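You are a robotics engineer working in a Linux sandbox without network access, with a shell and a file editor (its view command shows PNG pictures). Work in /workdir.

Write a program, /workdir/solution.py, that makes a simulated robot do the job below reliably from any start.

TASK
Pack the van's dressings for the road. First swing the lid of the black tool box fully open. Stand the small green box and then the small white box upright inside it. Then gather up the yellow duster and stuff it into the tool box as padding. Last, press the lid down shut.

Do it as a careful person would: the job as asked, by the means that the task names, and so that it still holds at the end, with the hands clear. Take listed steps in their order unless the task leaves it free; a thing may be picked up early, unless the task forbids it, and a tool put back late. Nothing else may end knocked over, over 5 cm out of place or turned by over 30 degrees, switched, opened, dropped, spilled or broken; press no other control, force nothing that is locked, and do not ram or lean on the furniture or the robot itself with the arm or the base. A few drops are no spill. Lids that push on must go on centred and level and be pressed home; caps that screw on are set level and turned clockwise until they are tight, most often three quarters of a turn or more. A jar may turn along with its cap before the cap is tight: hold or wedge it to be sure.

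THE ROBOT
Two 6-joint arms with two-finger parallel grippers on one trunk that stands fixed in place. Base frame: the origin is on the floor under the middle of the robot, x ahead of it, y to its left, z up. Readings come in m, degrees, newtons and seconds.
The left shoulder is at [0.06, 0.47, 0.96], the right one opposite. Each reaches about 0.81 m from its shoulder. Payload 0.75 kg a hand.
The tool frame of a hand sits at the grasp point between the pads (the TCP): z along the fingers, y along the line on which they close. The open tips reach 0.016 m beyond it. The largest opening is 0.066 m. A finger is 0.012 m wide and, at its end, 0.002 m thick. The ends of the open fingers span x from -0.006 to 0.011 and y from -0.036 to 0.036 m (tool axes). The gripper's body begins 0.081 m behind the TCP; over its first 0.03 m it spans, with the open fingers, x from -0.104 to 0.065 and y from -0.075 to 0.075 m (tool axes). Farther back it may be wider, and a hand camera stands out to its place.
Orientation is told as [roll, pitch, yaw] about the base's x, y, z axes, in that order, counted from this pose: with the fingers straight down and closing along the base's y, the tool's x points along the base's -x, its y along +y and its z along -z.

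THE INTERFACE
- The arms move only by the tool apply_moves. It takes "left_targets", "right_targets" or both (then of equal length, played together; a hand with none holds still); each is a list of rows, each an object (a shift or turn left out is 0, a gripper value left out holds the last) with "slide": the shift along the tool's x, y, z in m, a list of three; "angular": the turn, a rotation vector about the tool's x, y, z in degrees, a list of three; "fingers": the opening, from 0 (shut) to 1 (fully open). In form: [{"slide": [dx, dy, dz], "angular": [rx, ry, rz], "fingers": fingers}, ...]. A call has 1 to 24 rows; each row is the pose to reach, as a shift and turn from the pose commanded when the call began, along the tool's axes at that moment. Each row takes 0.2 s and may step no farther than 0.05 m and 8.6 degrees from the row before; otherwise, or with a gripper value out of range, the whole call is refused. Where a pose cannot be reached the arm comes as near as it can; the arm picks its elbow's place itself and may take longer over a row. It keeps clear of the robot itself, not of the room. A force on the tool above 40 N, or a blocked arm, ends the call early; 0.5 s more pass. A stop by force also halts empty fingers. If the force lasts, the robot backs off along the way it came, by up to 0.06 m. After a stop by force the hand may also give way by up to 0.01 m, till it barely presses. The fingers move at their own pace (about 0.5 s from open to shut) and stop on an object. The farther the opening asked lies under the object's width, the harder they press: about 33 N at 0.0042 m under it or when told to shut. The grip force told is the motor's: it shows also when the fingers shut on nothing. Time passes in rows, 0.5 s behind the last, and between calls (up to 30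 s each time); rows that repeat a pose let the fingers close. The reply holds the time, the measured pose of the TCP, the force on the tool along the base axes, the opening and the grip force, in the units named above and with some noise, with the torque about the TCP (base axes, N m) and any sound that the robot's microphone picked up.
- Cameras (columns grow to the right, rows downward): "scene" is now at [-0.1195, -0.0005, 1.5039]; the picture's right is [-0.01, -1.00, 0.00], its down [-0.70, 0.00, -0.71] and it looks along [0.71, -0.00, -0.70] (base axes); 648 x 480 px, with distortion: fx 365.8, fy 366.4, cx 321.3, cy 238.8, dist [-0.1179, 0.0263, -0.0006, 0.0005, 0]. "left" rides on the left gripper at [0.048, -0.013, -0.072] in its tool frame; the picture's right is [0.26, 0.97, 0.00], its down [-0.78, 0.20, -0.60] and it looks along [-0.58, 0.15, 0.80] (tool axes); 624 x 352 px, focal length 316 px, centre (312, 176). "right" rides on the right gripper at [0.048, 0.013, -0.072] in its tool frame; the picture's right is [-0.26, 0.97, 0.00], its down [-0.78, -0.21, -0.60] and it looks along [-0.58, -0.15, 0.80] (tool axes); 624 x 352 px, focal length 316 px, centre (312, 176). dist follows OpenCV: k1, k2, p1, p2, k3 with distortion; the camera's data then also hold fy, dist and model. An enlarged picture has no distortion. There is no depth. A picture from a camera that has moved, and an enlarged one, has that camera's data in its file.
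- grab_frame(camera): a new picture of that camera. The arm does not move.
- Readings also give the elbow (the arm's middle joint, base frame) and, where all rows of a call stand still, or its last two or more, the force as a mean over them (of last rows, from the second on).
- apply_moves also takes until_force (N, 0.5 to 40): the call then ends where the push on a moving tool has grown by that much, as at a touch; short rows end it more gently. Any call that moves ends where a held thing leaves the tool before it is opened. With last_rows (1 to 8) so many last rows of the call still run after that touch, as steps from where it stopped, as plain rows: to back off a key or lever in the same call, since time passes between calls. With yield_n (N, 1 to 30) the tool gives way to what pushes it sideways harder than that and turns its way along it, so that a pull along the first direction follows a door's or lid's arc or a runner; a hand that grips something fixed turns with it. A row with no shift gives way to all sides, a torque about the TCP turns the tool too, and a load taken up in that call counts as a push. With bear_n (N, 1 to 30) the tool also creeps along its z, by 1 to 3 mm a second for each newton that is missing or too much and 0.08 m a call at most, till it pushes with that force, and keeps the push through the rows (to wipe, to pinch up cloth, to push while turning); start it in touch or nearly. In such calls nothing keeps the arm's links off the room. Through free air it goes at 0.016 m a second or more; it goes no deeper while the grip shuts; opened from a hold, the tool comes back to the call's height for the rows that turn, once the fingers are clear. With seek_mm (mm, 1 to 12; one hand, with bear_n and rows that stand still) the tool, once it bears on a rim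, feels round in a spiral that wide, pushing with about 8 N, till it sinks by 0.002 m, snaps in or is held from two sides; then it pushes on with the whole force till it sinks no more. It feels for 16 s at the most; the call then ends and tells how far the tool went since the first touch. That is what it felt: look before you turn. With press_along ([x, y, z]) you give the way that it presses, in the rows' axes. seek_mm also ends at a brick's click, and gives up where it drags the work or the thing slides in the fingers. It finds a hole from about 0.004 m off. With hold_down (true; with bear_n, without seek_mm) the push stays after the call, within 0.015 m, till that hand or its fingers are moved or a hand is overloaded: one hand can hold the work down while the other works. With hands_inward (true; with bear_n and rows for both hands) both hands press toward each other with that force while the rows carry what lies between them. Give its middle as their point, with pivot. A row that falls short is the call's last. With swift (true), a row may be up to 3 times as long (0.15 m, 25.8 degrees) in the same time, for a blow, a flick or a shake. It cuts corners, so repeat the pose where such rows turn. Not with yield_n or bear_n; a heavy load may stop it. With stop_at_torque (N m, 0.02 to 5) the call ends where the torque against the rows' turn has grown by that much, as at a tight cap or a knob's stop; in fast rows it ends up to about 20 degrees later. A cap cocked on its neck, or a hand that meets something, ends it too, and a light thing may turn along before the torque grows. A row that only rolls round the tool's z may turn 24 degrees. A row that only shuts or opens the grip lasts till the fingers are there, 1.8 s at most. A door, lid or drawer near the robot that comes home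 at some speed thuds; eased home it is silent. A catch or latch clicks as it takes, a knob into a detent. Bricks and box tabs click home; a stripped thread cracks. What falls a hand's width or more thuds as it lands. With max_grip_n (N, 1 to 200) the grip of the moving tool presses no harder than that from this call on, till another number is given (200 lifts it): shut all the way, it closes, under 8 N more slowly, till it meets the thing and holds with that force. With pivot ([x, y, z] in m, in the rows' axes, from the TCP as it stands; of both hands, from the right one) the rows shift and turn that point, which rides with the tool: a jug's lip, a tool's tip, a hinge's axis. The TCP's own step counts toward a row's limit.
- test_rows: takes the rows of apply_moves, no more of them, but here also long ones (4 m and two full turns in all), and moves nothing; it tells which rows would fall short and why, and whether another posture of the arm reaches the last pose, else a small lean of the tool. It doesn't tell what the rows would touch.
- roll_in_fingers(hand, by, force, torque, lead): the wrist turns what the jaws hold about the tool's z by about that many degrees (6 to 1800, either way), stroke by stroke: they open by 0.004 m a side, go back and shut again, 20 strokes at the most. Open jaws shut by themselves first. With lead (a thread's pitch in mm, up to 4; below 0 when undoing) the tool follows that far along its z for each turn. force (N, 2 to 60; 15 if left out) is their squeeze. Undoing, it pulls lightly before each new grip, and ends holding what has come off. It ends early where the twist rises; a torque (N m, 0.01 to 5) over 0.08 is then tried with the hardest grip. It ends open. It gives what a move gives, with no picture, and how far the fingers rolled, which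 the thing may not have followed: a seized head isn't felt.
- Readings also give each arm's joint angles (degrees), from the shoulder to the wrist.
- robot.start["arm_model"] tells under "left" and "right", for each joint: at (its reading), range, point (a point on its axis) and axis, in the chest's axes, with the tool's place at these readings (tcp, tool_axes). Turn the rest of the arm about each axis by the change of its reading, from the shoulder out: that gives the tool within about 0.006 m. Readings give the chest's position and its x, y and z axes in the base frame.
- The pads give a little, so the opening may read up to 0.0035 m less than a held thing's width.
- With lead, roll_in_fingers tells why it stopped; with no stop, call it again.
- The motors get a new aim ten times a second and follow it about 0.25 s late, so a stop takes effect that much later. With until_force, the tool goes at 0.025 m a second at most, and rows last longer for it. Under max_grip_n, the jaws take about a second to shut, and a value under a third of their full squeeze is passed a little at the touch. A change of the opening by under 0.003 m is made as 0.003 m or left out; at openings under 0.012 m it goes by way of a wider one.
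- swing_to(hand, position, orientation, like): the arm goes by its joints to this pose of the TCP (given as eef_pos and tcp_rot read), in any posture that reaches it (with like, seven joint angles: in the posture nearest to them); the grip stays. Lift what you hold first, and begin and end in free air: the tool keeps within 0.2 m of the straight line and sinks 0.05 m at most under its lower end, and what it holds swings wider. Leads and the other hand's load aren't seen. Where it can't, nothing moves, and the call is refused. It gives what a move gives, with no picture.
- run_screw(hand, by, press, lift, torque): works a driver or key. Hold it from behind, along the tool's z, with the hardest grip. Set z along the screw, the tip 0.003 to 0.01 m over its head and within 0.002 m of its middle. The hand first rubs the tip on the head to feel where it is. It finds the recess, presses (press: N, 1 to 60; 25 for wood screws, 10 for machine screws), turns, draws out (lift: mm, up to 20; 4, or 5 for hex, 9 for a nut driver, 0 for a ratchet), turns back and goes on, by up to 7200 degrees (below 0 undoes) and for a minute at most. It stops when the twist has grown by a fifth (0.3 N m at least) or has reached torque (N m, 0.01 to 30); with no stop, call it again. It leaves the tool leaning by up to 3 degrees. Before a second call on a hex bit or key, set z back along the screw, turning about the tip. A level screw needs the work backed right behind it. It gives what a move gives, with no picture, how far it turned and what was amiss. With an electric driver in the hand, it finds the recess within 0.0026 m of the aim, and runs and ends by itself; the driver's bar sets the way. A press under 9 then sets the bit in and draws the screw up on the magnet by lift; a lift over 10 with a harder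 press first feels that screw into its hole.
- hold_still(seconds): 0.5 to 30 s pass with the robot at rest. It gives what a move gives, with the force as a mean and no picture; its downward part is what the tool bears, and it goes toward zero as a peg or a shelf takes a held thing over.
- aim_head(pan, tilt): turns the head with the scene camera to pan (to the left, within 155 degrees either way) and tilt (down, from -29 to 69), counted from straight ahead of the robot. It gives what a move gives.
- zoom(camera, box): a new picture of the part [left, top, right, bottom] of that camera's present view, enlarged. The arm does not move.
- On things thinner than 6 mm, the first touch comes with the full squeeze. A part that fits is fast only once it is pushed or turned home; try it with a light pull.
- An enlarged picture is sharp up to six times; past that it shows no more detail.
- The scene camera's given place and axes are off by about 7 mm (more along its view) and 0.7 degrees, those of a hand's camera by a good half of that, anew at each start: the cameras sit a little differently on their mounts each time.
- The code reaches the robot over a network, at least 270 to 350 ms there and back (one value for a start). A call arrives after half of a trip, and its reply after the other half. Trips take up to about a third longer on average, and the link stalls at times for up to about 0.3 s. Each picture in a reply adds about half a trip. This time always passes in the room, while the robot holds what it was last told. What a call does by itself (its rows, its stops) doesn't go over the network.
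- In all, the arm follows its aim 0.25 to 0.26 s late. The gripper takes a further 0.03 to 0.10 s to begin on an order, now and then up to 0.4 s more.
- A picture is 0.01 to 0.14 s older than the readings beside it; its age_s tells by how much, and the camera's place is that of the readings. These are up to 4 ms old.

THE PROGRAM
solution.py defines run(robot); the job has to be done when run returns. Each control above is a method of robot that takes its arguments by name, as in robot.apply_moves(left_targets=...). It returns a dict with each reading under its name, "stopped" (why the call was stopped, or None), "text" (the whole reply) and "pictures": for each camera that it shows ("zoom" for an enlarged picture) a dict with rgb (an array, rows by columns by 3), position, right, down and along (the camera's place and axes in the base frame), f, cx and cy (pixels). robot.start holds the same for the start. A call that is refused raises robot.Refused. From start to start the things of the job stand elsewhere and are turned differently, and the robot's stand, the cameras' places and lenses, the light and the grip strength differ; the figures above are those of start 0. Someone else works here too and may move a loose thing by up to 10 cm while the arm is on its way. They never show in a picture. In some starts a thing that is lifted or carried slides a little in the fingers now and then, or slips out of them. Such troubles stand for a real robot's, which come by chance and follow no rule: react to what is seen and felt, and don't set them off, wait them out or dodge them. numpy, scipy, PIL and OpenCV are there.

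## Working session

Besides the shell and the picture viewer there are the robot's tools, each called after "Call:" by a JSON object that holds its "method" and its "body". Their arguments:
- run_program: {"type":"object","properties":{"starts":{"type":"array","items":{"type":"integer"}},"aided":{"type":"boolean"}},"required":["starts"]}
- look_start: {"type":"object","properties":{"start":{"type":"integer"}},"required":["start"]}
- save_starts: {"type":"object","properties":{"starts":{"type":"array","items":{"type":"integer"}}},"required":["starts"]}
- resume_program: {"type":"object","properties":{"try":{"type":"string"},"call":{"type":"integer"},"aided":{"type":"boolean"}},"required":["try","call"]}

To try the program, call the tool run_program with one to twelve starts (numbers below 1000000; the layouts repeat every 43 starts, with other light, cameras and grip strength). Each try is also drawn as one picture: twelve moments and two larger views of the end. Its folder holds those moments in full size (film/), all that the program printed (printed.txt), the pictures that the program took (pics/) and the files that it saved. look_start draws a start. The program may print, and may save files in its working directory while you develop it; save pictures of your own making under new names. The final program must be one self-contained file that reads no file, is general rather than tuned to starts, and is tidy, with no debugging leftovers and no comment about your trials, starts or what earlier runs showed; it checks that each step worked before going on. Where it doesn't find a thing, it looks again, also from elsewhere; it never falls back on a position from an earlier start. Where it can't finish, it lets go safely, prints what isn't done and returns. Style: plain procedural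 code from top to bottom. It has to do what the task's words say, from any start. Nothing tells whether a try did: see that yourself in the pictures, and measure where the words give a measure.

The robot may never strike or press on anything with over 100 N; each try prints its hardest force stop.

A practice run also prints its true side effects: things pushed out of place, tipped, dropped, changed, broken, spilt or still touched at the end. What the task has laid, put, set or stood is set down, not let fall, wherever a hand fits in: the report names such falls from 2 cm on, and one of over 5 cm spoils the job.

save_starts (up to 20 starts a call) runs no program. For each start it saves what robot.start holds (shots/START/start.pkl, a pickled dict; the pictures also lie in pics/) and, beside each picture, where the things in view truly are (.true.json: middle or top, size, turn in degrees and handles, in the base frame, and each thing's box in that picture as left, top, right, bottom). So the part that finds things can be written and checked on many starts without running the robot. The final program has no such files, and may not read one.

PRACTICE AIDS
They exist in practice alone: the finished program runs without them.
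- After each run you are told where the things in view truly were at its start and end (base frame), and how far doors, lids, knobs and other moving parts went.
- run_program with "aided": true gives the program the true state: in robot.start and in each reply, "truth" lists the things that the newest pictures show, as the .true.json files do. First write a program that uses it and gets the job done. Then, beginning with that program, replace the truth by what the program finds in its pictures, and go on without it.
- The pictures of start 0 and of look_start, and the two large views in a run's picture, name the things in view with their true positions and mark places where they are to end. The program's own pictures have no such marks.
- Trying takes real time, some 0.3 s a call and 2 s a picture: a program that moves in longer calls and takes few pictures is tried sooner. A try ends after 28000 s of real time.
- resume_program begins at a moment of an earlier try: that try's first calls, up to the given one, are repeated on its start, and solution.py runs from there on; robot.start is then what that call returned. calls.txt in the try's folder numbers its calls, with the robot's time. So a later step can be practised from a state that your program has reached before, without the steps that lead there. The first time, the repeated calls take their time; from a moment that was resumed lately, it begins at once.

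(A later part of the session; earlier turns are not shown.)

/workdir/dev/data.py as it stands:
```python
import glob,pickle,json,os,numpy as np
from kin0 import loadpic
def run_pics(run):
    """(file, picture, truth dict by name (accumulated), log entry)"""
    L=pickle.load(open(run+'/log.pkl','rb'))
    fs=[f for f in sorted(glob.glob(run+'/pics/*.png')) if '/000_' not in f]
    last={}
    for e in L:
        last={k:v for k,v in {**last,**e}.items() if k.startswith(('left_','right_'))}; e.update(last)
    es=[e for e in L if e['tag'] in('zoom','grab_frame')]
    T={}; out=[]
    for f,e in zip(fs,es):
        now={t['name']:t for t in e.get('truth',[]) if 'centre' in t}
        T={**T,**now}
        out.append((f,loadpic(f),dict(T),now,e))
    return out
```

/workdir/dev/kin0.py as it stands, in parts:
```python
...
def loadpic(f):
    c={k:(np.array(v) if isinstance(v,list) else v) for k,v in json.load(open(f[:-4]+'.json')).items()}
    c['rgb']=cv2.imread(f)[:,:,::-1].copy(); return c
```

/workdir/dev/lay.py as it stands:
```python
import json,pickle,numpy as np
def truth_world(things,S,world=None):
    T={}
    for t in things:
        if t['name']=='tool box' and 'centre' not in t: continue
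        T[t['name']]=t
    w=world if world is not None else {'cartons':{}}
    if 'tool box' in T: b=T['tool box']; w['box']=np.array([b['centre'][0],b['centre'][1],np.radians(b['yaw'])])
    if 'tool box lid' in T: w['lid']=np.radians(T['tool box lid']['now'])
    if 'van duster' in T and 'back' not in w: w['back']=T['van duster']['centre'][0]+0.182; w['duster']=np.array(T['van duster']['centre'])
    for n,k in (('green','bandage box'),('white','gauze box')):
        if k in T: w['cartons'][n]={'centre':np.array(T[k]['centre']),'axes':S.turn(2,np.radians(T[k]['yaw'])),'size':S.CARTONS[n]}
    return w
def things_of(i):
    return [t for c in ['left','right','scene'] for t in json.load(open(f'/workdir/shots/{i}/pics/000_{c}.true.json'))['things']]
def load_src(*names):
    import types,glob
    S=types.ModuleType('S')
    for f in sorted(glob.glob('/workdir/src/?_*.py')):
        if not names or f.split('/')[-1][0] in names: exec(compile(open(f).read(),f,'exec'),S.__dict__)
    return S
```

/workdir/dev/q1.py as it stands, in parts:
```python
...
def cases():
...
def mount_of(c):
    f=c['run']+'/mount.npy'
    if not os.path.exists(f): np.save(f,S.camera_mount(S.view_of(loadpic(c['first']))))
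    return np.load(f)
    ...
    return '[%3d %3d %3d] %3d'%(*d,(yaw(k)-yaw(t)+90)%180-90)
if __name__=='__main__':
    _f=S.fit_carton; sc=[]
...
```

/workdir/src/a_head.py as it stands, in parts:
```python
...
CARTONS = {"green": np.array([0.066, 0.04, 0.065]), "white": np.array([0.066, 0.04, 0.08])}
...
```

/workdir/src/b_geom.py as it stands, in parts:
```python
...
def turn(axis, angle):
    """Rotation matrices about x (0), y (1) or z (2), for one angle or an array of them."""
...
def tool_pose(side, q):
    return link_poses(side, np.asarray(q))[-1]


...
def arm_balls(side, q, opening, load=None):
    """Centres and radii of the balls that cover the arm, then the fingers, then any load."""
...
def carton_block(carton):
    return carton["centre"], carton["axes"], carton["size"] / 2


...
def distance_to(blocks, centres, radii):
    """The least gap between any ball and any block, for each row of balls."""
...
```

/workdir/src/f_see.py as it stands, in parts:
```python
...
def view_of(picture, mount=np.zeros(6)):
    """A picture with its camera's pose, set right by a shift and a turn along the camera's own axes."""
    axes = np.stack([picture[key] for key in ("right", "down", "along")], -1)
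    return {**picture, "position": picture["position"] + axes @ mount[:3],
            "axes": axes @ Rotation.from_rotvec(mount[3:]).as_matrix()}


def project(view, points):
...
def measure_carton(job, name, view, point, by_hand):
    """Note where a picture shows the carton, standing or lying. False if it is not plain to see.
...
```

Call:
{"method": "run_program", "body": {"starts": [92,69,77,48,83,85,54,45], "aided": true}}

```text
start 92: the program ran to its end; ended at 511 s after 191 calls; force stops 0; side effects: none; picture: runs/021_start92/film.png
truly, at the start (base frame, m): tool box lid middle [0.397, -0.065, 1.12], turned to 68.0 degrees (shut 0.0, open 105.0); bandage box middle [0.348, -0.142, 0.912], turned 53.0 degrees; tool box top [0.391, 0.04, 0.884], turned -177.0 degrees; gauze box middle [0.405, -0.308, 0.92], turned 141.0 degrees; van duster middle [0.423, 0.45, 0.881], its own corners [[0.234, 0.546, 0.882], [0.246, 0.344, 0.881], [0.604, 0.36, 0.881], [0.593, 0.562, 0.881]], 100% lying open; tool box middle [0.391, 0.04, 0.941], turned -177.0 degrees; loading list board middle [0.591, 0.5, 1.242], turned -90.0 degrees; torch middle [0.37, 0.65, 0.902], turned -70.0 degrees; gate key middle [0.591, -0.305, 1.25], turned -90.0 degrees; cleaning list board middle [0.591, 0.3, 1.242], turned -90.0 degrees; daily check board middle [0.591, 0.7, 1.242], turned -90.0 degrees; kiosk key middle [0.591, -0.23, 1.25], turned -90.0 degrees; ramp key middle [0.591, -0.155, 1.25], turned -90.0 degrees
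truly, at the end (base frame, m): tool box lid middle [0.391, 0.041, 1.047], turned to -0.0 degrees (shut 0.0, open 105.0); bandage box middle [0.262, 0.056, 0.916], turned 154.0 degrees; tool box top [0.391, 0.04, 0.884], turned -177.0 degrees; gauze box middle [0.351, 0.015, 0.924], turned 78.0 degrees; van duster middle [0.456, 0.046, 0.909], its own corners [[0.457, 0.098, 0.885], [0.384, -0.005, 0.885], [0.448, -0.007, 0.885], [0.49, 0.099, 0.887]], 27% lying open; tool box middle [0.391, 0.04, 0.941], turned -177.0 degrees; loading list board middle [0.591, 0.5, 1.242], turned -90.0 degrees; torch middle [0.37, 0.65, 0.902], turned -70.0 degrees; gate key middle [0.591, -0.305, 1.25], turned -90.0 degrees; cleaning list board middle [0.591, 0.3, 1.242], turned -90.0 degrees; daily check board middle [0.591, 0.7, 1.242], turned -90.0 degrees; kiosk key middle [0.591, -0.23, 1.25], turned -90.0 degrees; ramp key middle [0.591, -0.155, 1.25], turned -91.0 degrees
truly, parts that move: tool box lid turns from 0 (shut) to 105 (open) degrees: 68 at the start, -0 to 105 on the way, -0 at the end

start 69: the program ran to its end; ended at 304 s after 113 calls; force stops 0; side effects: gauze box tipped; picture: runs/021_start69/film.png
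truly, at the start (base frame, m): tool box lid middle [0.437, 0.126, 1.12], turned to 68.0 degrees (shut 0.0, open 105.0); bandage box middle [0.424, -0.432, 0.912], turned 17.0 degrees; tool box top [0.438, 0.021, 0.884], turned 0.0 degrees; gauze box middle [0.421, -0.323, 0.92], turned 175.0 degrees; van duster middle [0.473, 0.3, 0.881], its own corners [[0.284, 0.396, 0.882], [0.296, 0.194, 0.881], [0.654, 0.21, 0.881], [0.643, 0.412, 0.881]], 100% lying open; tool box middle [0.438, 0.021, 0.941], turned 0.0 degrees; torch middle [0.42, 0.5, 0.902], turned -70.0 degrees; gate key middle [0.641, -0.455, 1.25], turned -90.0 degrees; kiosk key middle [0.641, -0.38, 1.25], turned -90.0 degrees; daily check board middle [0.641, 0.55, 1.242], turned -90.0 degrees; loading list board middle [0.641, 0.35, 1.242], turned -90.0 degrees; ramp key middle [0.641, -0.305, 1.25], turned -90.0 degrees
truly, at the end (base frame, m): tool box lid middle [0.438, 0.02, 1.047], turned to -0.0 degrees (shut 0.0, open 105.0); bandage box middle [0.328, 0.053, 0.916], turned 103.0 degrees; van duster middle [0.396, 0.025, 0.914], its own corners [[0.366, -0.029, 0.885], [0.441, 0.006, 0.886], [0.411, 0.056, 0.895], [0.358, 0.005, 0.885]], 20% lying open; tool box middle [0.438, 0.021, 0.941], turned 0.0 degrees; torch middle [0.42, 0.5, 0.902], turned -70.0 degrees; gate key middle [0.641, -0.455, 1.25], turned -90.0 degrees; kiosk key middle [0.641, -0.38, 1.25], turned -90.0 degrees; daily check board middle [0.641, 0.55, 1.242], turned -90.0 degrees; loading list board middle [0.641, 0.35, 1.242], turned -90.0 degrees; ramp key middle [0.641, -0.305, 1.25], turned -90.0 degrees
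truly, parts that move: tool box lid turns from 0 (shut) to 105 (open) degrees: 68 at the start, -0 to 105 on the way, -0 at the end

start 77: the program ran to its end; ended at 359 s after 134 calls; force stops 0; side effects: none; picture: runs/021_start77/film.png
truly, at the start (base frame, m): tool box lid middle [0.387, 0.05, 1.12], turned to 68.0 degrees (shut 0.0, open 105.0); bandage box middle [0.567, -0.227, 0.912], turned 10.0 degrees; gauze box middle [0.416, -0.35, 0.92], turned -94.0 degrees; van duster middle [0.573, 0.4, 0.881], its own corners [[0.384, 0.496, 0.882], [0.396, 0.294, 0.881], [0.754, 0.31, 0.881], [0.743, 0.512, 0.881]], 100% lying open; tool box middle [0.492, 0.042, 0.941], turned 86.0 degrees; torch middle [0.52, 0.6, 0.902], turned -70.0 degrees
truly, at the end (base frame, m): tool box lid middle [0.493, 0.042, 1.047], turned to -0.0 degrees (shut 0.0, open 105.0); bandage box middle [0.521, -0.012, 0.916], turned 56.0 degrees; gauze box middle [0.499, 0.164, 0.924], turned -95.0 degrees; van duster middle [0.503, 0.075, 0.91], its own corners [[0.528, 0.18, 0.906], [0.452, 0.131, 0.885], [0.5, 0.001, 0.885], [0.498, 0.054, 0.885]], 20% lying open; tool box middle [0.492, 0.042, 0.941], turned 86.0 degrees; torch middle [0.52, 0.6, 0.902], turned -70.0 degrees
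truly, parts that move: tool box lid turns from 0 (shut) to 105 (open) degrees: 68 at the start, -0 to 105 on the way, -0 at the end

start 48: the program ran to its end; ended at 413 s after 159 calls; force stops 0; side effects: none; picture: runs/021_start48/film.png
truly, at the start (base frame, m): tool box lid middle [0.344, 0.063, 1.12], turned to 68.0 degrees (shut 0.0, open 105.0); bandage box middle [0.43, -0.209, 0.912], turned 154.0 degrees; gauze box middle [0.455, -0.408, 0.92], turned 110.0 degrees; van duster middle [0.473, 0.4, 0.881], its own corners [[0.284, 0.496, 0.882], [0.296, 0.294, 0.881], [0.654, 0.31, 0.881], [0.643, 0.512, 0.881]], 100% lying open; tool box middle [0.449, 0.059, 0.941], turned 88.0 degrees; torch middle [0.42, 0.6, 0.902], turned -70.0 degrees; loading list board middle [0.641, 0.45, 1.242], turned -90.0 degrees; gate key middle [0.641, -0.355, 1.25], turned -90.0 degrees; daily check board middle [0.641, 0.65, 1.242], turned -90.0 degrees; kiosk key middle [0.641, -0.28, 1.25], turned -90.0 degrees; cleaning list board middle [0.641, 0.25, 1.242], turned -90.0 degrees; ramp key middle [0.641, -0.205, 1.25], turned -90.0 degrees
truly, at the end (base frame, m): tool box lid middle [0.45, 0.059, 1.047], turned to -0.0 degrees (shut 0.0, open 105.0); bandage box middle [0.473, -0.002, 0.916], turned 60.0 degrees; gauze box middle [0.431, 0.134, 0.924], turned 55.0 degrees; van duster middle [0.462, 0.079, 0.908], its own corners [[0.473, 0.158, 0.885], [0.386, 0.079, 0.886], [0.392, 0.061, 0.885], [0.489, 0.038, 0.885]], 20% lying open; tool box middle [0.449, 0.059, 0.941], turned 88.0 degrees; torch middle [0.42, 0.6, 0.902], turned -70.0 degrees; loading list board middle [0.641, 0.45, 1.242], turned -90.0 degrees; gate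 key middle [0.641, -0.355, 1.25], turned -90.0 degrees; kiosk key middle [0.641, -0.28, 1.25], turned -90.0 degrees; daily check board middle [0.641, 0.65, 1.242], turned -90.0 degrees; cleaning list board middle [0.641, 0.25, 1.242], turned -90.0 degrees; ramp key middle [0.641, -0.205, 1.25], turned -90.0 degrees
truly, parts that move: tool box lid turns from 0 (shut) to 105 (open) degrees: 68 at the start, -0 to 105 on the way, -0 at the end

start 83: the program ran to its end; ended at 435 s after 165 calls; force stops 1, the hardest at 40 N; side effects: none; picture: runs/021_start83/film.png
truly, at the start (base frame, m): tool box lid middle [0.378, 0.092, 1.12], turned to 68.0 degrees (shut 0.0, open 105.0); bandage box middle [0.324, -0.232, 0.912], turned 106.0 degrees; gauze box middle [0.432, -0.203, 0.92], turned -38.0 degrees; van duster middle [0.473, 0.45, 0.881], its own corners [[0.284, 0.546, 0.882], [0.296, 0.344, 0.881], [0.654, 0.36, 0.881], [0.643, 0.562, 0.881]], 100% lying open; tool box middle [0.483, 0.096, 0.941], turned 92.0 degrees; torch middle [0.42, 0.65, 0.902], turned -70.0 degrees; loading list board middle [0.641, 0.5, 1.242], turned -90.0 degrees; gate key middle [0.641, -0.305, 1.25], turned -90.0 degrees; cleaning list board middle [0.641, 0.3, 1.242], turned -90.0 degrees; daily check board middle [0.641, 0.7, 1.242], turned -90.0 degrees; kiosk key middle [0.641, -0.23, 1.25], turned -90.0 degrees
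truly, at the end (base frame, m): tool box lid middle [0.484, 0.096, 1.047], turned to -0.0 degrees (shut 0.0, open 105.0); bandage box middle [0.472, 0.232, 0.916], turned -83.0 degrees; gauze box middle [0.495, 0.035, 0.924], turned -104.0 degrees; van duster middle [0.495, 0.115, 0.91], its own corners [[0.48, 0.123, 0.889], [0.437, 0.147, 0.891], [0.47, 0.126, 0.885], [0.576, 0.109, 0.885]], 21% lying open; tool box middle [0.483, 0.096, 0.941], turned 92.0 degrees; torch middle [0.42, 0.65, 0.902], turned -70.0 degrees; loading list board middle [0.641, 0.5, 1.242], turned -90.0 degrees; gate key middle [0.641, -0.305, 1.25], turned -90.0 degrees; cleaning list board middle [0.641, 0.3, 1.242], turned -90.0 degrees; daily check board middle [0.641, 0.7, 1.242], turned -90.0 degrees; kiosk key middle [0.641, -0.23, 1.25], turned -90.0 degrees
truly, parts that move: tool box lid turns from 0 (shut) to 105 (open) degrees: 68 at the start, -0 to 105 on the way, -0 at the end

start 85: the program ran to its end; ended at 400 s after 154 calls; force stops 0; side effects: none; picture: runs/021_start85/film.png
truly, at the start (base frame, m): tool box lid middle [0.514, 0.07, 1.12], turned to 68.0 degrees (shut 0.0, open 105.0); bandage box middle [0.283, -0.256, 0.912], turned -102.0 degrees; tool box top [0.409, 0.07, 0.884], turned -90.0 degrees; gauze box middle [0.387, -0.307, 0.92], turned -63.0 degrees; van duster middle [0.423, 0.45, 0.881], its own corners [[0.234, 0.546, 0.882], [0.246, 0.344, 0.881], [0.604, 0.36, 0.881], [0.593, 0.562, 0.881]], 100% lying open; tool box middle [0.409, 0.07, 0.941], turned -90.0 degrees; loading list board middle [0.591, 0.5, 1.242], turned -90.0 degrees; torch middle [0.37, 0.65, 0.902], turned -70.0 degrees; gate key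 middle [0.591, -0.305, 1.25], turned -90.0 degrees; cleaning list board middle [0.591, 0.3, 1.242], turned -90.0 degrees; daily check board middle [0.591, 0.7, 1.242], turned -90.0 degrees; kiosk key middle [0.591, -0.23, 1.25], turned -90.0 degrees; ramp key middle [0.591, -0.155, 1.25], turned -90.0 degrees
truly, at the end (base frame, m): tool box lid middle [0.405, 0.064, 1.047], turned to -0.0 degrees (shut 0.0, open 105.0); bandage box middle [0.387, 0.195, 0.916], turned 120.0 degrees; tool box top [0.407, 0.064, 0.884], turned -91.0 degrees; gauze box middle [0.414, 0.013, 0.924], turned -120.0 degrees; van duster middle [0.396, 0.111, 0.903], its own corners [[0.435, 0.144, 0.885], [0.365, 0.182, 0.886], [0.314, 0.117, 0.89], [0.397, 0.092, 0.885]], 20% lying open; tool box middle [0.407, 0.064, 0.941], turned -91.0 degrees; loading list board middle [0.591, 0.5, 1.242], turned -90.0 degrees; torch middle [0.37, 0.65, 0.902], turned -70.0 degrees; gate key middle [0.591, -0.305, 1.25], turned -90.0 degrees; cleaning list board middle [0.614, 0.301, 1.242], turned -90.0 degrees; daily check board middle [0.591, 0.7, 1.242], turned -90.0 degrees; kiosk key middle [0.591, -0.23, 1.25], turned -90.0 degrees; ramp key middle [0.591, -0.155, 1.25], turned -90.0 degrees
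truly, parts that move: tool box lid turns from 0 (shut) to 105 (open) degrees: 68 at the start, -0 to 103.8 on the way, -0 at the end

start 54: the program ran to its end; ended at 364 s after 131 calls; force stops 0; side effects: none; picture: runs/021_start54/film.png
truly, at the start (base frame, m): tool box lid middle [0.492, 0.059, 1.12], turned to 68.0 degrees (shut 0.0, open 105.0); bandage box middle [0.352, -0.186, 0.912], turned 8.0 degrees; tool box top [0.387, 0.065, 0.884], turned -93.0 degrees; gauze box middle [0.261, -0.35, 0.92], turned -15.0 degrees; van duster middle [0.373, 0.4, 0.881], its own corners [[0.184, 0.496, 0.882], [0.196, 0.294, 0.881], [0.554, 0.31, 0.881], [0.543, 0.512, 0.881]], 100% lying open; tool box middle [0.387, 0.065, 0.941], turned -93.0 degrees; loading list board middle [0.541, 0.45, 1.242], turned -90.0 degrees; gate key middle [0.541, -0.355, 1.25], turned -90.0 degrees; torch middle [0.32, 0.6, 0.902], turned -70.0 degrees; daily check board middle [0.541, 0.65, 1.242], turned -90.0 degrees; kiosk key middle [0.541, -0.28, 1.25], turned -90.0 degrees; cleaning list board middle [0.541, 0.25, 1.242], turned -90.0 degrees; ramp key middle [0.541, -0.205, 1.25], turned -90.0 degrees
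truly, at the end (base frame, m): tool box lid middle [0.398, 0.066, 1.047], turned to -0.0 degrees (shut 0.0, open 105.0); bandage box middle [0.421, -0.043, 0.916], turned -15.0 degrees; tool box top [0.399, 0.066, 0.884], turned -91.0 degrees; gauze box middle [0.409, 0.067, 0.924], turned 59.0 degrees; van duster middle [0.392, 0.144, 0.91], its own corners [[0.447, 0.175, 0.887], [0.348, 0.183, 0.886], [0.394, 0.082, 0.89], [0.448, 0.049, 0.911]], 26% lying open; tool box middle [0.399, 0.066, 0.941], turned -91.0 degrees; loading list board middle [0.541, 0.45, 1.242], turned -90.0 degrees; gate key middle [0.541, -0.355, 1.25], turned -90.0 degrees; torch middle [0.32, 0.6, 0.902], turned -70.0 degrees; kiosk key middle [0.541, -0.28, 1.25], turned -90.0 degrees; daily check board middle [0.541, 0.65, 1.242], turned -90.0 degrees; cleaning list board middle [0.565, 0.25, 1.242], turned -90.0 degrees; ramp key middle [0.541, -0.205, 1.25], turned -90.0 degrees
truly, parts that move: tool box lid turns from 0 (shut) to 105 (open) degrees: 68 at the start, -0 to 103.7 on the way, -0 at the end

start 45: the program ran to its end; ended at 460 s after 186 calls; force stops 4, the hardest at 44 N; side effects: none; picture: runs/021_start45/film.png
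truly, at the start (base frame, m): tool box lid middle [0.36, 0.029, 1.12], turned to 68.0 degrees (shut 0.0, open 105.0); bandage box middle [0.345, -0.209, 0.912], turned -14.0 degrees; gauze box middle [0.435, -0.362, 0.92], turned -110.0 degrees; van duster middle [0.473, 0.4, 0.881], its own corners [[0.284, 0.496, 0.882], [0.296, 0.294, 0.881], [0.654, 0.31, 0.881], [0.643, 0.512, 0.881]], 100% lying open; tool box middle [0.465, 0.041, 0.941], turned 96.0 degrees; torch middle [0.42, 0.6, 0.902], turned -70.0 degrees; loading list board middle [0.641, 0.45, 1.242], turned -90.0 degrees; gate key middle [0.641, -0.355, 1.25], turned -90.0 degrees; daily check board middle [0.641, 0.65, 1.242], turned -90.0 degrees; kiosk key middle [0.641, -0.28, 1.25], turned -90.0 degrees; cleaning list board middle [0.641, 0.25, 1.242], turned -90.0 degrees; ramp key middle [0.641, -0.205, 1.25], turned -90.0 degrees
truly, at the end (base frame, m): tool box lid middle [0.466, 0.041, 1.047], turned to -0.0 degrees (shut 0.0, open 105.0); bandage box middle [0.453, 0.166, 0.916], turned -98.0 degrees; tool box top [0.465, 0.041, 0.884], turned 96.0 degrees; gauze box middle [0.493, 0.066, 0.924], turned -54.0 degrees; van duster middle [0.475, -0.042, 0.904], its own corners [[0.424, -0.06, 0.888], [0.46, -0.08, 0.885], [0.483, -0.11, 0.887], [0.467, -0.014, 0.885]], 23% lying open; tool box middle [0.465, 0.041, 0.941], turned 96.0 degrees; torch middle [0.42, 0.6, 0.902], turned -70.0 degrees; loading list board middle [0.641, 0.45, 1.242], turned -90.0 degrees; gate key middle [0.641, -0.355, 1.25], turned -90.0 degrees; daily check board middle [0.641, 0.65, 1.242], turned -90.0 degrees; kiosk key middle [0.641, -0.28, 1.25], turned -90.0 degrees; cleaning list board middle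 [0.641, 0.25, 1.242], turned -90.0 degrees; ramp key middle [0.641, -0.205, 1.25], turned -90.0 degrees
truly, parts that move: tool box lid turns from 0 (shut) to 105 (open) degrees: 68 at the start, -0 to 105 on the way, -0 at the end
```

```bash
cd /workdir/dev && python3 rep.py ../runs/021_*; python3 showlog.py ../runs/021_start69 45 113 | grep -v "# fit \|plan_look" | cut -c1-170
```

```text
021_start45 L2 b[126  -1  36] t0 g[ 22 -30  44] t0 cloth max[167  91  17] box moved 0/0 F37 cpu64 26:stopped in row 2 (right hand): the force 28:stopped in row 5 (right hand): the force 30:stopped in row 5 (right hand): the force 32:stopped in row 5 (right hand): the force 183:click
     o o Tg14 !reach !reach !reach !take_carton Tg21 Sg23 Tg24 Sg22 !measure_carton Tw48 Sw23 Tw22 Sw20 !reach !reach Sw11 !measure_carton D21 c0/0 c376/0 c412/0 press 
021_start48 L5 b[-60 -26  36] t0 g[74 21 44] t0 cloth max[76 78 47] box moved 0/0 F36 cpu74 156:click
     o o Tg23 !reach !take_carton Tg20 !reach !take_carton Tg20 Sg15 !measure_carton Tw48 Sw23 Tw34 Sw20 !measure_carton D29 c0/0 c311/0 c199/0 press 
021_start54 L11 b[109  24  36] t0 g[-1 10 44] t0 cloth max[161  78  31] box moved 33/12 F33 cpu50 128:click
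     o o shift o Tg15 Sg22 !measure_carton Tw40 Sw20 !measure_carton D24 c445/0 c437/0 c421/0 draw shift press 
021_start69 L26 b[-110   32   36] t0 g[-5 37 37] t90 cloth max[94 94 65] box moved 0/0 F28 cpu53 110:click
     o o Tg33 Sg22 !measure_carton Tw20 Sw17 !measure_carton D20 c605/0 c323/0 c357/0 press 
021_start77 L34 b[-52 -33  36] t0 g[122   2  44] t0 cloth max[140  69  26] box moved 1/0 F36 cpu59 130:click
     o o !measure_carton Tg20 Sg19 !measure_carton Tw48 Sw23 Tw21 Sw20 !measure_carton D26 c0/0 c346/0 c231/0 press 
021_start83 L40 b[136   6  36] t0 g[-61 -10  44] t0 cloth max[106  93  23] box moved 0/0 F39 cpu72 108:stopped in row 5 (right hand): the force 162:click
     o o Tg20 Sg23 Tg22 Sg18 !measure_carton !measure_carton Tw34 Sw30 Tw37 Sw16 !measure_carton D17 c0/0 c320/0 c267/0 press 
021_start85 L42 b[-131  -22   36] t0 g[51  8 44] t0 cloth max[121  92  18] box moved 6/6 F34 cpu57 151:click
     o o Tg21 Sg23 Tg21 Sg21 !measure_carton Tw48 Sw20 !measure_carton D24 c289/0 c308/0 c328/0 draw press 
021_start92 L6 b[128 -23  36] t0 g[41 23 44] t0 cloth max[153  93  10] box moved 0/0 F31 cpu76 182:click
     !measure_carton o o !measure_carton !measure_carton !measure_carton !measure_carton !measure_carton !measure_carton Tg2 !reach !take_carton !measure_carton Tg16 Sg27 Tg26 Sg21 !measure_carton Tw46 Sw23 Tw27 Sw23 !measure_carton D22 c779/0 c368/0 c356/0 press 
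45 ap r 116.3 [307 31 1005] e [0 0 -1] F [-7 -14 -5] g66.0/0
46 grab_frame right
   # measure_carton green -> True
   # TAKE white right room 0.02
47 ap r 126.3 [414 -192 1041] e .. F [10 12 2] g66.0/0
48 ap r 129.7 [375 -316 971] e [0 2 -2] F [9 7 -2] g66.0/0
49 grab_frame right
   # measure_carton white -> True
50 ap r 133.6 [361 -319 945] e [-2 0 -3] F [10 10 -2] g66.0/0
51 ap r 134.8 [363 -318 950] e [0 1 1] F [0 4 -9] g66.0/0
52 ap r 137.8 [385 -322 927] e [-1 0 3] F [-9 -5 2] g66.0/0
53 ap r 139.7 [393 -322 918] e [-1 1 2] F [-10 -5 3] g66.0/0
54 ap r 142.5 [394 -321 919] e [1 1 3] F [-7 -4 0] g38.9/12 W[422 -321 920]173/0
55 ap r 144.3 [394 -323 956] e [0 0 -1] F [3 2 -10] g38.9/11 W[421 -324 957]173/1
   # take_carton white -> True
   # STAND white room 0.017 [0.437 0.057 0.924]
56 ap r 150.2 [438 2 1112] e .. F [-11 -14 -6] g38.9/11 W[445 3 1086]171/91
57 ap r 152.4 [435 54 1047] e [-1 -2 -2] F [-16 -18 -7] g38.9/11 W[434 56 1019]20/89
58 ap r 153.6 [436 58 1048] e [0 1 0] F [-1 -3 3] g38.9/11 W[435 60 1020]10/90
59 ap r 155.6 [436 57 1006] e [-1 2 -3] F [2 2 6] g38.9/11 W[435 60 978]23/90
60 ap r 157.2 [435 56 973] e [-2 0 -3] F [1 2 6] g38.9/11 W[433 59 946]15/90
61 ap r 161.3 [435 56 959] e [-2 1 -17] F [3 1 7] g38.9/10 W[433 59 931]10/90
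62 sw r 162.3 [435 56 958] e [0 -1 -1] F [-2 -3 -2] g38.9/12 W[433 58 930]32/89
63 ap r 163.8 [435 55 958] e [0 -1 -1] F [1 1 -1] g55.7/0 W[433 58 917]98/90 box[438 21 941]0/0
64 ap r 165.8 [436 54 1045] e [0 -2 -4] F [4 4 -5] g55.7/0
65 ap r 170.0 [299 -469 1158] e [-1 1 0] F [11 1 8] g55.7/0
66 zoom scene
   # fitbox [0.437 0.023] 0.4 lid 106.2  0.60
67 zoom scene
   # measure_carton white -> False
68 ap r 174.8 [299 -470 1157] e [-1 0 0] F [11 -2 6] g65.8/0
69 ap r 180.1 [436 8 1007] e [-1 0 0] F [-14 -13 -3] g65.8/0
70 grab_frame right
   # measure_carton white -> True
71 ap r 187.1 [304 -470 1153] e [5 1 -5] F [12 1 6] g65.8/0
72 zoom scene
   # fitbox [0.437 0.023] 0.4 lid 106.2  0.60
73 grab_frame scene
   # find_duster -> [0.375 0.33  0.88 ]
   # plan_duster_lift left left room 0.021 pick None cpu 0.1
   # plan_duster_lift right None room -1.0 pick None cpu 0.0
74 ap l 192.7 [372 332 954] e [-3 2 -2] F [0 0 3] g66.0/0
75 ap l 194.0 [373 331 954] e [-2 1 -3] F [-14 6 -4] g66.0/0
76 ap l 195.2 [375 330 955] e [0 0 -1] F [-11 6 -3] g66.0/0
77 ap l 196.8 [375 330 902] e [1 0 -2] F [4 -1 6] g66.0/0
78 ap l 199.6 [381 328 898] e [6 -2 -7] F [7 -2 25] g65.8/0
79 ap l 202.6 [380 327 896] e [6 -3 -8] F [5 -2 26] g1.9/24
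80 sw l 203.7 [380 327 896] e [0 0 0] F [0 0 1] g1.9/23
81 ap l 207.7 [373 332 1154] e [-1 2 -3] F [-2 -1 -11] g1.9/23
   # take_duster -> True
   # DROP room 0.02 [-0.05 -0.    0.11]
82 ap l 213.6 [387 105 1421] e .. F [-5 16 -18] g1.9/23
83 ap l 216.2 [387 23 1233] e [0 0 2] F [1 1 3] g1.9/24
84 hold_still 
85 ap l 222.4 [385 24 987] e [-2 2 -3] F [1 -6 6] g1.9/23
86 ap l 223.9 [385 25 986] e [-2 2 -4] F [-1 -2 5] g30.0/0
87 ap l 226.9 [385 24 1166] e [-2 1 -4] F [1 2 -8] g30.0/0
88 ap l 232.7 [380 384 1195] e .. F [12 -6 11] g30.0/0
89 ap l 234.8 [299 470 1157] e [0 0 -1] F [12 -1 9] g30.0/0
90 zoom scene
   # fitbox [0.437 0.023] 0.3 lid 106.3  0.59
91 grab_frame scene
   # find_duster -> None
92 zoom scene
   # cloth_at_box 605 0 
93 ap r 242.7 [426 -215 1116] e .. F [-10 -10 -7] g65.8/0
94 ap r 246.5 [338 10 1086] e [-1 0 0] F [-4 -11 -2] g65.8/0
95 grab_frame right
   # cloth_at_box 323 0 
96 ap r 252.8 [374 -14 1059] e [-25 11 -27] F [-12 -16 -9] g65.8/0
97 ap r 258.4 [399 -26 1088] e [0 0 2] F [-3 -1 2] g65.8/0
98 ap r 259.4 [398 -26 1085] e [-1 -1 -1] F [-8 -5 0] g65.8/0
99 grab_frame right
   # cloth_at_box 357 0 
100 ap r 264.2 [300 -470 1157] e [0 0 -1] F [12 1 7] g65.8/0
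101 zoom scene
   # fitbox [0.437 0.023] 0.3 lid 106.3  0.59
   # plan_lid_push left room 0.032 pick None cpu 0.8
   # plan_lid_pinch left None room -1.0 pick None cpu 0.0
   # plan_lid_push right left room 0.032 pick None cpu 0.3
   # plan_lid_pinch right right room 0.02 pick None cpu 0.4
102 ap l 267.9 [299 470 1157] e [-1 0 0] F [11 -2 7] g0.0/19
103 ap l 271.3 [313 263 1134] e [-2 1 -1] F [6 1 7] g0.0/20
104 ap l 276.8 [316 89 1158] e [-1 0 -3] F [-9 11 -8] g0.0/19 lid2.4 W[433 58 917]166/90
105 ap l 279.8 [300 470 1154] e [0 0 -3] F [1 -2 -10] g0.0/19
106 zoom scene
   # fitbox [0.437 0.019] 0.7 lid 10.8  0.29
   # plan_lid_press right room 0.033 pick None cpu 0.0
107 ap r 285.1 [299 -471 1157] e [-1 -2 -1] F [10 -1 6] g0.0/9
108 ap r 289.5 [286 -39 1139] e [1 1 2] F [-9 -20 -14] g0.0/10
109 ap r 291.7 [286 -39 1098] e [0 2 -6] F [10 21 10] g0.0/11
110 ap r 296.1 [285 -43 1079] e [-1 -2 -26] F [7 10 25] g0.0/11 lid-0.0 W[433 58 917]-128/90 box[438 21 942]0/0 heard: click
111 sw r 297.2 [285 -43 1079] e [0 0 0] F [-2 -2 0] g0.0/10 W[433 58 917]-77/90
112 ap r 299.6 [286 -40 1136] e [0 0 0] F [-10 -18 -14] g0.0/10 W[433 58 917]171/90 box[438 21 941]0/0
   # press_lid -> True
113 ap r 303.9 [300 -468 1152] e [1 2 -5] F [12 1 7] g0.0/10
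```

View /tmp/s.jpg

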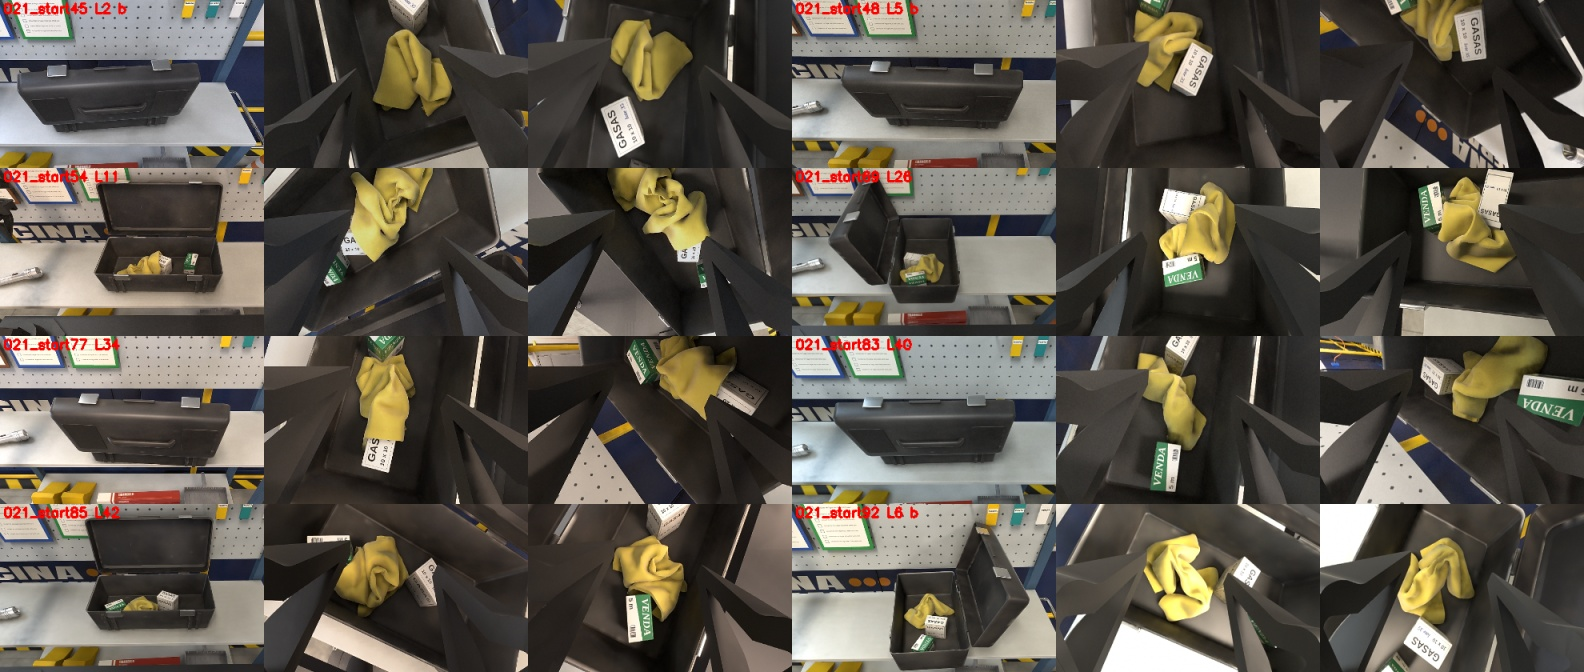

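```bash
cd /workdir/dev && python3 showlog.py ../runs/021_start69 1 72 | grep -E "# fit (white)|TAKE|zoom|grab" | cut -c1-170; ls ../runs/021_start69/pics/*.png | xargs -n1 basename | head -24 | tr '\n' ' '; python3 showlog.py ../runs/021_start45 17 50 | cut -c1-200; python3 showlog.py ../runs/021_start48 17 52 | grep -v lying| cut -c1-200
```

```text
4 grab_frame scene
6 grab_frame scene
7 zoom scene
8 zoom scene
9 zoom scene
   # fit white up [ 0.421 -0.32   0.92 ] -7 0.63
   # fit white lying [ 0.457 -0.342  0.9  ] 56 0.50
   # fit white lying [ 0.431 -0.327  0.913] 170 0.68
16 zoom scene
17 zoom scene
18 zoom scene
19 zoom scene
20 zoom scene
   # fit white up [ 0.422 -0.321  0.92 ] -6 0.65
   # fit white lying [ 0.44  -0.332  0.9  ] 56 0.50
   # fit white lying [ 0.431 -0.327  0.913] 170 0.83
   # TAKE green right room 0.033
24 grab_frame right
42 zoom scene
43 zoom scene
46 grab_frame right
   # TAKE white right room 0.02
49 grab_frame right
   # fit white up [ 0.406 -0.324  0.92 ] 174 0.68
   # fit white lying [ 0.422 -0.32   0.895] 75 0.59
   # fit white lying [ 0.413 -0.323  0.918] 174 0.78
66 zoom scene
67 zoom scene
   # fit white up [0.418 0.054 0.92 ] 77 0.77
   # fit white lying [0.442 0.056 0.9  ] 83 0.64
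   # fit white lying [0.433 0.06  0.913] 77 0.72
70 grab_frame right
   # fit white up [0.434 0.053 0.921] 77 0.80
   # fit white lying [0.427 0.07  0.895] 168 0.61
   # fit white lying [0.431 0.048 0.922] 78 0.64
72 zoom scene
000_left.png 000_right.png 000_scene.png 004_scene.png 006_scene.png 007_zoom.png 008_zoom.png 009_zoom.png 020_zoom.png 021_zoom.png 022_zoom.png 023_zoom.png 025_zoom.png 030_right.png 055_zoom.png 056_zoom.png 060_right.png 064_right.png 086_zoom.png 087_zoom.png 091_right.png 093_zoom.png 094_scene.png 114_zoom.png    # fitbox [0.462 0.042] 96.7 lid 104.8  0.39
17 zoom scene
   # fit green up [ 0.343 -0.208  0.912] 166 0.92
   # fit green lying [ 0.365 -0.217  0.9  ] 163 0.50
   # measure_carton green -> True
18 zoom scene
   # fitbox [0.462 0.042] 96.5 lid 104.8  0.39
19 zoom scene
   # fit white up [ 0.434 -0.361  0.92 ] 70 0.86
   # fit white lying [ 0.458 -0.379  0.9  ] 61 0.61
   # fit white lying [ 0.449 -0.377  0.913] 71 0.65
   # measure_carton white -> True
   # choose_end -> 1
   # TAKE green right room 0.014
20 ap r 54.5 [300 -470 1157] e [0 0 0] F [6 0 8] g56.0/0
21 ap r 60.1 [392 -252 973] e [-2 -1 -1] F [4 0 10] g56.0/0 G[373 -256 912]-15/0
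22 ap r 61.2 [391 -252 973] e [-2 -1 -1] F [5 0 9] g56.0/0
23 grab_frame right
   # fit green up [ 0.349 -0.215  0.899] 169 0.81
   # fit green lying [ 0.344 -0.224  0.894] 166 0.66
   # measure_carton green -> True
24 ap r 64.0 [383 -240 972] e [6 -3 14] F [8 -5 25] g55.4/0 G[366 -244 911]-13/0
   # reach right -> False
25 ap r 65.2 [380 -236 971] e [3 0 13] F [19 -3 32] g55.0/0 G[363 -241 911]-13/0
26 ap r 66.4 [379 -236 972] e [2 1 15] F [-1 -1 4] g55.4/0 G[362 -240 912]-13/0 stops so far: 1, the hardest at 40 N stopped in row 2 (right hand): the force on the tool passed its limit at 40 N (the 
27 sw r 67.4 [379 -236 973] e [0 0 0] F [3 1 4] g55.7/0 stops so far: 1, the hardest at 40 N
28 ap r 69.2 [380 -233 973] e [13 -12 42] F [0 -2 5] g55.7/0 G[362 -237 912]-13/0 stops so far: 2, the hardest at 42 N stopped in row 5 (right hand): the force on the tool passed its limit at 42 N (th
29 sw r 70.2 [380 -233 973] e [0 0 0] F [-1 1 3] g55.7/0 stops so far: 2, the hardest at 42 N
30 ap r 71.9 [380 -233 973] e [12 -11 43] F [0 -2 3] g56.0/0 G[362 -236 912]-13/0 stops so far: 3, the hardest at 44 N stopped in row 5 (right hand): the force on the tool passed its limit at 44 N (th
31 sw r 73.0 [380 -233 974] e [0 0 0] F [6 1 6] g55.7/0 G[363 -236 912]-13/0 stops so far: 3, the hardest at 44 N
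32 ap r 74.7 [380 -232 973] e [13 -10 43] F [-1 -1 4] g55.7/0 G[363 -235 912]-13/0 stops so far: 4, the hardest at 44 N stopped in row 5 (right hand): the force on the tool passed its limit at 44 N (t
33 sw r 75.8 [380 -232 974] e [0 0 1] F [5 2 5] g55.7/0 stops so far: 4, the hardest at 44 N
   # reach right -> False
34 ap r 77.0 [380 -232 974] e [0 0 1] F [5 1 6] g55.7/0 stops so far: 4, the hardest at 44 N
35 ap r 78.4 [379 -233 972] e [2 4 14] F [-10 -2 13] g55.0/0 G[362 -236 912]-13/2 stops so far: 4, the hardest at 44 N
   # reach right -> False
   # take_carton green -> False
36 ap r 84.1 [300 -470 1156] e [1 0 -1] F [1 1 -8] g56.0/0 G[363 -234 912]-13/0 stops so far: 4, the hardest at 44 N
37 ap r 85.1 [300 -470 1156] e [1 0 -1] F [3 1 -7] g56.0/0 stops so far: 4, the hardest at 44 N
38 zoom scene
   # fitbox [0.462 0.042] 96.5 lid 104.8  0.40
39 zoom scene
   # fit green up [ 0.361 -0.232  0.912] 167 0.82
   # fit green lying [ 0.371 -0.232  0.9  ] 151 0.52
   # measure_carton green -> True
   # TAKE green right room 0.021
40 ap r 92.4 [300 -470 1156] e [1 0 -1] F [0 1 -2] g65.9/0 stops so far: 4, the hardest at 44 N
41 ap r 95.2 [371 -253 990] e [-1 1 -3] F [-11 -5 -1] g65.9/0 stops so far: 4, the hardest at 44 N
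42 grab_frame right
   # fit green up [ 0.367 -0.232  0.908] 166 0.87
   # fit green lying [ 0.375 -0.219  0.895] 77 0.65
   # measure_carton green -> True
43 ap r 98.0 [382 -248 961] e [-1 1 -4] F [-13 -4 0] g65.9/0 stops so far: 4, the hardest at 44 N
44 ap r 99.3 [384 -250 961] e [1 -2 -4] F [1 2 -8] g65.9/0 stops so far: 4, the hardest at 44 N
45 ap r 100.5 [383 -247 963] e [0 1 -2] F [-1 -1 -9] g65.9/0 stops so far: 4, the hardest at 44 N
46 ap r 102.7 [369 -236 938] e [0 1 1] F [9 3 3] g65.9/0 stops so far: 4, the hardest at 44 N
47 ap r 104.2 [364 -232 930] e [0 0 2] F [5 1 6] g65.9/0 stops so far: 4, the hardest at 44 N
48 ap r 107.0 [364 -231 930] e [0 1 3] F [-3 0 2] g40.6/10 G[364 -230 915]-14/7 stops so far: 4, the hardest at 44 N
49 ap r 108.4 [363 -232 964] e [0 0 -3] F [-1 1 -9] g40.6/9 G[363 -230 949]-13/6 stops so far: 4, the hardest at 44 N
   # take_carton green -> True
   # STAND green room 0.023 [ 0.07  -0.1    0.865]
50 ap r 114.5 [171 -193 1249] e .. F [-6 -9 -14] g40.6/9 G[174 -182 1240]40/47 stops so far: 4, the hardest at 44 N
   # fitbox [0.447 0.06 ] 87.7 lid 104.7  0.32
17 zoom scene
   # fit green up [ 0.429 -0.209  0.912] 153 0.95
   # measure_carton green -> True
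18 zoom scene
   # fitbox [0.447 0.06 ] 87.7 lid 104.8  0.33
19 zoom scene
   # fit white up [ 0.453 -0.407  0.92 ] 109 0.87
   # measure_carton white -> True
   # choose_end -> -1
   # TAKE green right room 0.023
20 ap r 61.2 [298 -473 1153] e [-1 -2 -4] F [8 1 2] g65.9/0
21 ap r 66.8 [446 -258 994] e [-3 -20 19] F [-17 -6 -3] g65.9/0
22 ap r 68.3 [448 -237 975] e [0 0 -1] F [-18 -7 -2] g65.9/0
23 grab_frame right
   # fit green up [ 0.43  -0.201  0.912] 154 0.89
   # measure_carton green -> True
24 ap r 71.8 [431 -216 969] e [1 -2 1] F [20 6 6] g65.9/0 G[416 -195 913]156/2
25 ap r 74.0 [429 -202 965] e [10 -1 26] F [24 5 27] g65.9/0 G[414 -188 915]159/12
   # reach right -> False
26 ap r 75.3 [428 -201 965] e [9 1 25] F [22 5 26] g65.9/0 G[412 -188 915]160/14
27 ap r 76.8 [430 -215 979] e [0 -2 11] F [-16 -6 -4] g65.9/0 G[405 -198 912]160/0
   # take_carton green -> False
28 ap r 82.5 [318 -454 1144] e [19 16 -13] F [13 1 7] g65.9/0
29 ap r 84.0 [300 -470 1154] e [0 0 -3] F [12 1 7] g65.9/0
30 zoom scene
   # fitbox [0.446 0.059] 87.6 lid 104.5  0.32
31 zoom scene
   # fit green up [ 0.404 -0.198  0.912] 160 0.83
   # measure_carton green -> True
   # TAKE green right room 0.02
32 ap r 96.2 [416 -235 972] e [-2 -1 -2] F [1 0 6] g65.9/0
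33 ap r 97.2 [416 -234 970] e [-2 -1 -4] F [-3 -2 3] g65.9/0
34 ap r 98.5 [417 -234 973] e [-1 0 -1] F [-16 -5 -2] g65.9/0
35 grab_frame right
   # fit green up [ 0.407 -0.189  0.916] 160 0.86
   # measure_carton green -> True
36 ap r 102.0 [400 -211 963] e [0 -1 -5] F [18 5 0] g65.9/0 G[399 -190 912]162/0
37 ap r 103.3 [398 -209 967] e [-2 1 -1] F [18 6 0] g65.9/0 G[398 -190 912]162/0
38 ap r 105.3 [396 -191 958] e [4 3 17] F [2 0 17] g65.9/0 G[396 -182 916]162/15
   # reach right -> False
39 ap r 106.6 [395 -190 958] e [3 3 17] F [3 0 16] g65.9/0 G[396 -182 916]162/16
40 ap r 108.0 [400 -211 968] e [0 0 0] F [0 1 -9] g65.9/0 G[395 -190 912]160/0
   # take_carton green -> False
41 ap r 113.7 [299 -470 1156] e [-1 1 -2] F [3 1 -7] g65.9/0
42 ap r 114.8 [299 -470 1156] e [-1 0 -2] F [3 1 -8] g65.9/0
43 zoom scene
   # fitbox [0.446 0.06 ] 87.5 lid 104.9  0.32
44 zoom scene
   # fit green up [ 0.394 -0.189  0.912] 160 0.91
   # measure_carton green -> True
   # TAKE green right room 0.02
45 ap r 125.9 [443 -252 991] e [-3 -20 17] F [-16 -6 -2] g65.9/0
46 ap r 127.3 [448 -232 973] e [1 -1 0] F [-17 -5 -2] g65.9/0
47 grab_frame right
   # fit green up [ 0.399 -0.182  0.915] 162 0.92
   # measure_carton green -> True
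48 ap r 130.6 [427 -213 960] e [0 -2 -8] F [18 6 0] g65.9/0
49 ap r 131.9 [426 -211 969] e [-1 1 1] F [2 0 -6] g65.9/0
50 ap r 133.9 [414 -198 943] e [-2 -1 2] F [3 1 7] g65.9/0
51 ap r 135.4 [410 -192 934] e [-2 0 3] F [2 0 6] g65.9/0
52 ap r 136.7 [411 -192 927] e [-2 0 -4] F [-15 -6 -1] g65.9/0xargs: basename: terminated by signal 13
```

```bash
cd /workdir/dev && cat > q5.py <<'EOF'
from q1 import *
import cv2
def draw(v,im,k,col):
    import itertools
    C=np.array(list(itertools.product((-1,1),repeat=3)))
    P=k['centre']+(C*k['size']/2)@k['axes'].T; u,w=S.project(v,P)
    for i in range(8):
        for j in range(i):
            if np.abs(C[i]-C[j]).sum()==2: cv2.line(im,(int(u[i]),int(w[i])),(int(u[j]),int(w[j])),col,1,cv2.LINE_AA)
if __name__=='__main__':
  ims=[]
  for c in cases():
    if not any(re.search(a,c['f']) for a in sys.argv[1:]): continue
    t=truth_world(c['T'].values(),S)['cartons'].get(c['name']); job=pickle.loads(pickle.dumps(c['world'])); last=job['cartons'].get(c['name'])
    v=S.view_of(loadpic(c['f']),mount_of(c)*(not c['hand']))
    im=v['rgb'].copy(); draw(v,im,t,(0,255,0))
    ok=S.measure_carton(job,c['name'],v,last['centre'] if last else t['centre'],c['hand'])
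    if ok: draw(v,im,job['cartons'][c['name']],(255,0,0))
    cv2.putText(im,c['f'][-32:],(4,16),0,.5,(255,0,255),1)
    ims.append(cv2.resize(im,(624,352)) if c['hand'] else cv2.copyMakeBorder(cv2.resize(im,(474,352)),0,0,0,150,0))
  ims+=[ims[0]*0]*(-len(ims)%3)
  cv2.imwrite('/tmp/s.jpg',cv2.resize(np.vstack([np.hstack(ims[i:i+3]) for i in range(0,len(ims),3)])[:,:,::-1],None,fx=.85,fy=.85,interpolation=cv2.INTER_AREA))
EOF
ls ../runs/021_start45/pics/*right.png ../runs/021_start48/pics/*right.png | tr '\n' ' ' | sed 's/..\/runs\///g'; python3 q5.py '021_start45.*/0[2-5]._right' '021_start48.*/0[2-5]._right' '021_start69.*/(009|025|064)'
python3 - <<'EOF'
from lay import *
S=load_src('a','b')
L=pickle.load(open('../runs/021_start48/log.pkl','rb'))
G={'centre':np.array([.43,-.209,.9125]),'axes':S.turn(2,np.radians(154)),'size':S.CARTONS['green']}
for i in (22,24,25):
    d=L[i-1]; q=np.radians(np.delete(d['right_joint angles'],2)); p,a=S.tool_pose('right',q)
    c,r=S.arm_balls('right',q,.066); ds=np.array([S.distance_to([S.carton_block(G)],c[n][None,None],r[n:n+1])[0] for n in range(len(r))]); j=ds.argmin()
    print(i,np.degrees(q).round(),'tcp in carton',((p-G['centre'])@G['axes']*1e3).round(),'z',(a[:,2]@G['axes']).round(2),'y',(a[:,1]@G['axes']).round(2),j,ds[j].round(3),((c[j]-p)@a).round(3))
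EOF
```

```text
021_start45/pics/000_right.png 021_start45/pics/030_right.png 021_start45/pics/054_right.png 021_start45/pics/122_right.png 021_start45/pics/202_right.png 021_start48/pics/000_right.png 021_start48/pics/030_right.png 021_start48/pics/045_right.png 021_start48/pics/061_right.png 021_start48/pics/088_right.png 021_start48/pics/095_right.png 22 [  19.   27.   73.   27.   93. -116.] tcp in carton [-29.  17.  61.] z [ 0.47 -0.17 -0.87] y [0.35 0.94 0.01] 49 0.013 [ 0.003 -0.034  0.012]
24 [  22.   25.   77.   28.   89. -115.] tcp in carton [-4.  5. 56.] z [ 0.46 -0.18 -0.87] y [ 0.35  0.94 -0.01] 49 0.011 [ 0.003 -0.034  0.012]
25 [  24.   23.   81.   29.   83. -116.] tcp in carton [ 4. -6. 52.] z [ 0.43 -0.24 -0.87] y [ 0.36  0.93 -0.08] 50 0.002 [0.003 0.034 0.012]
```

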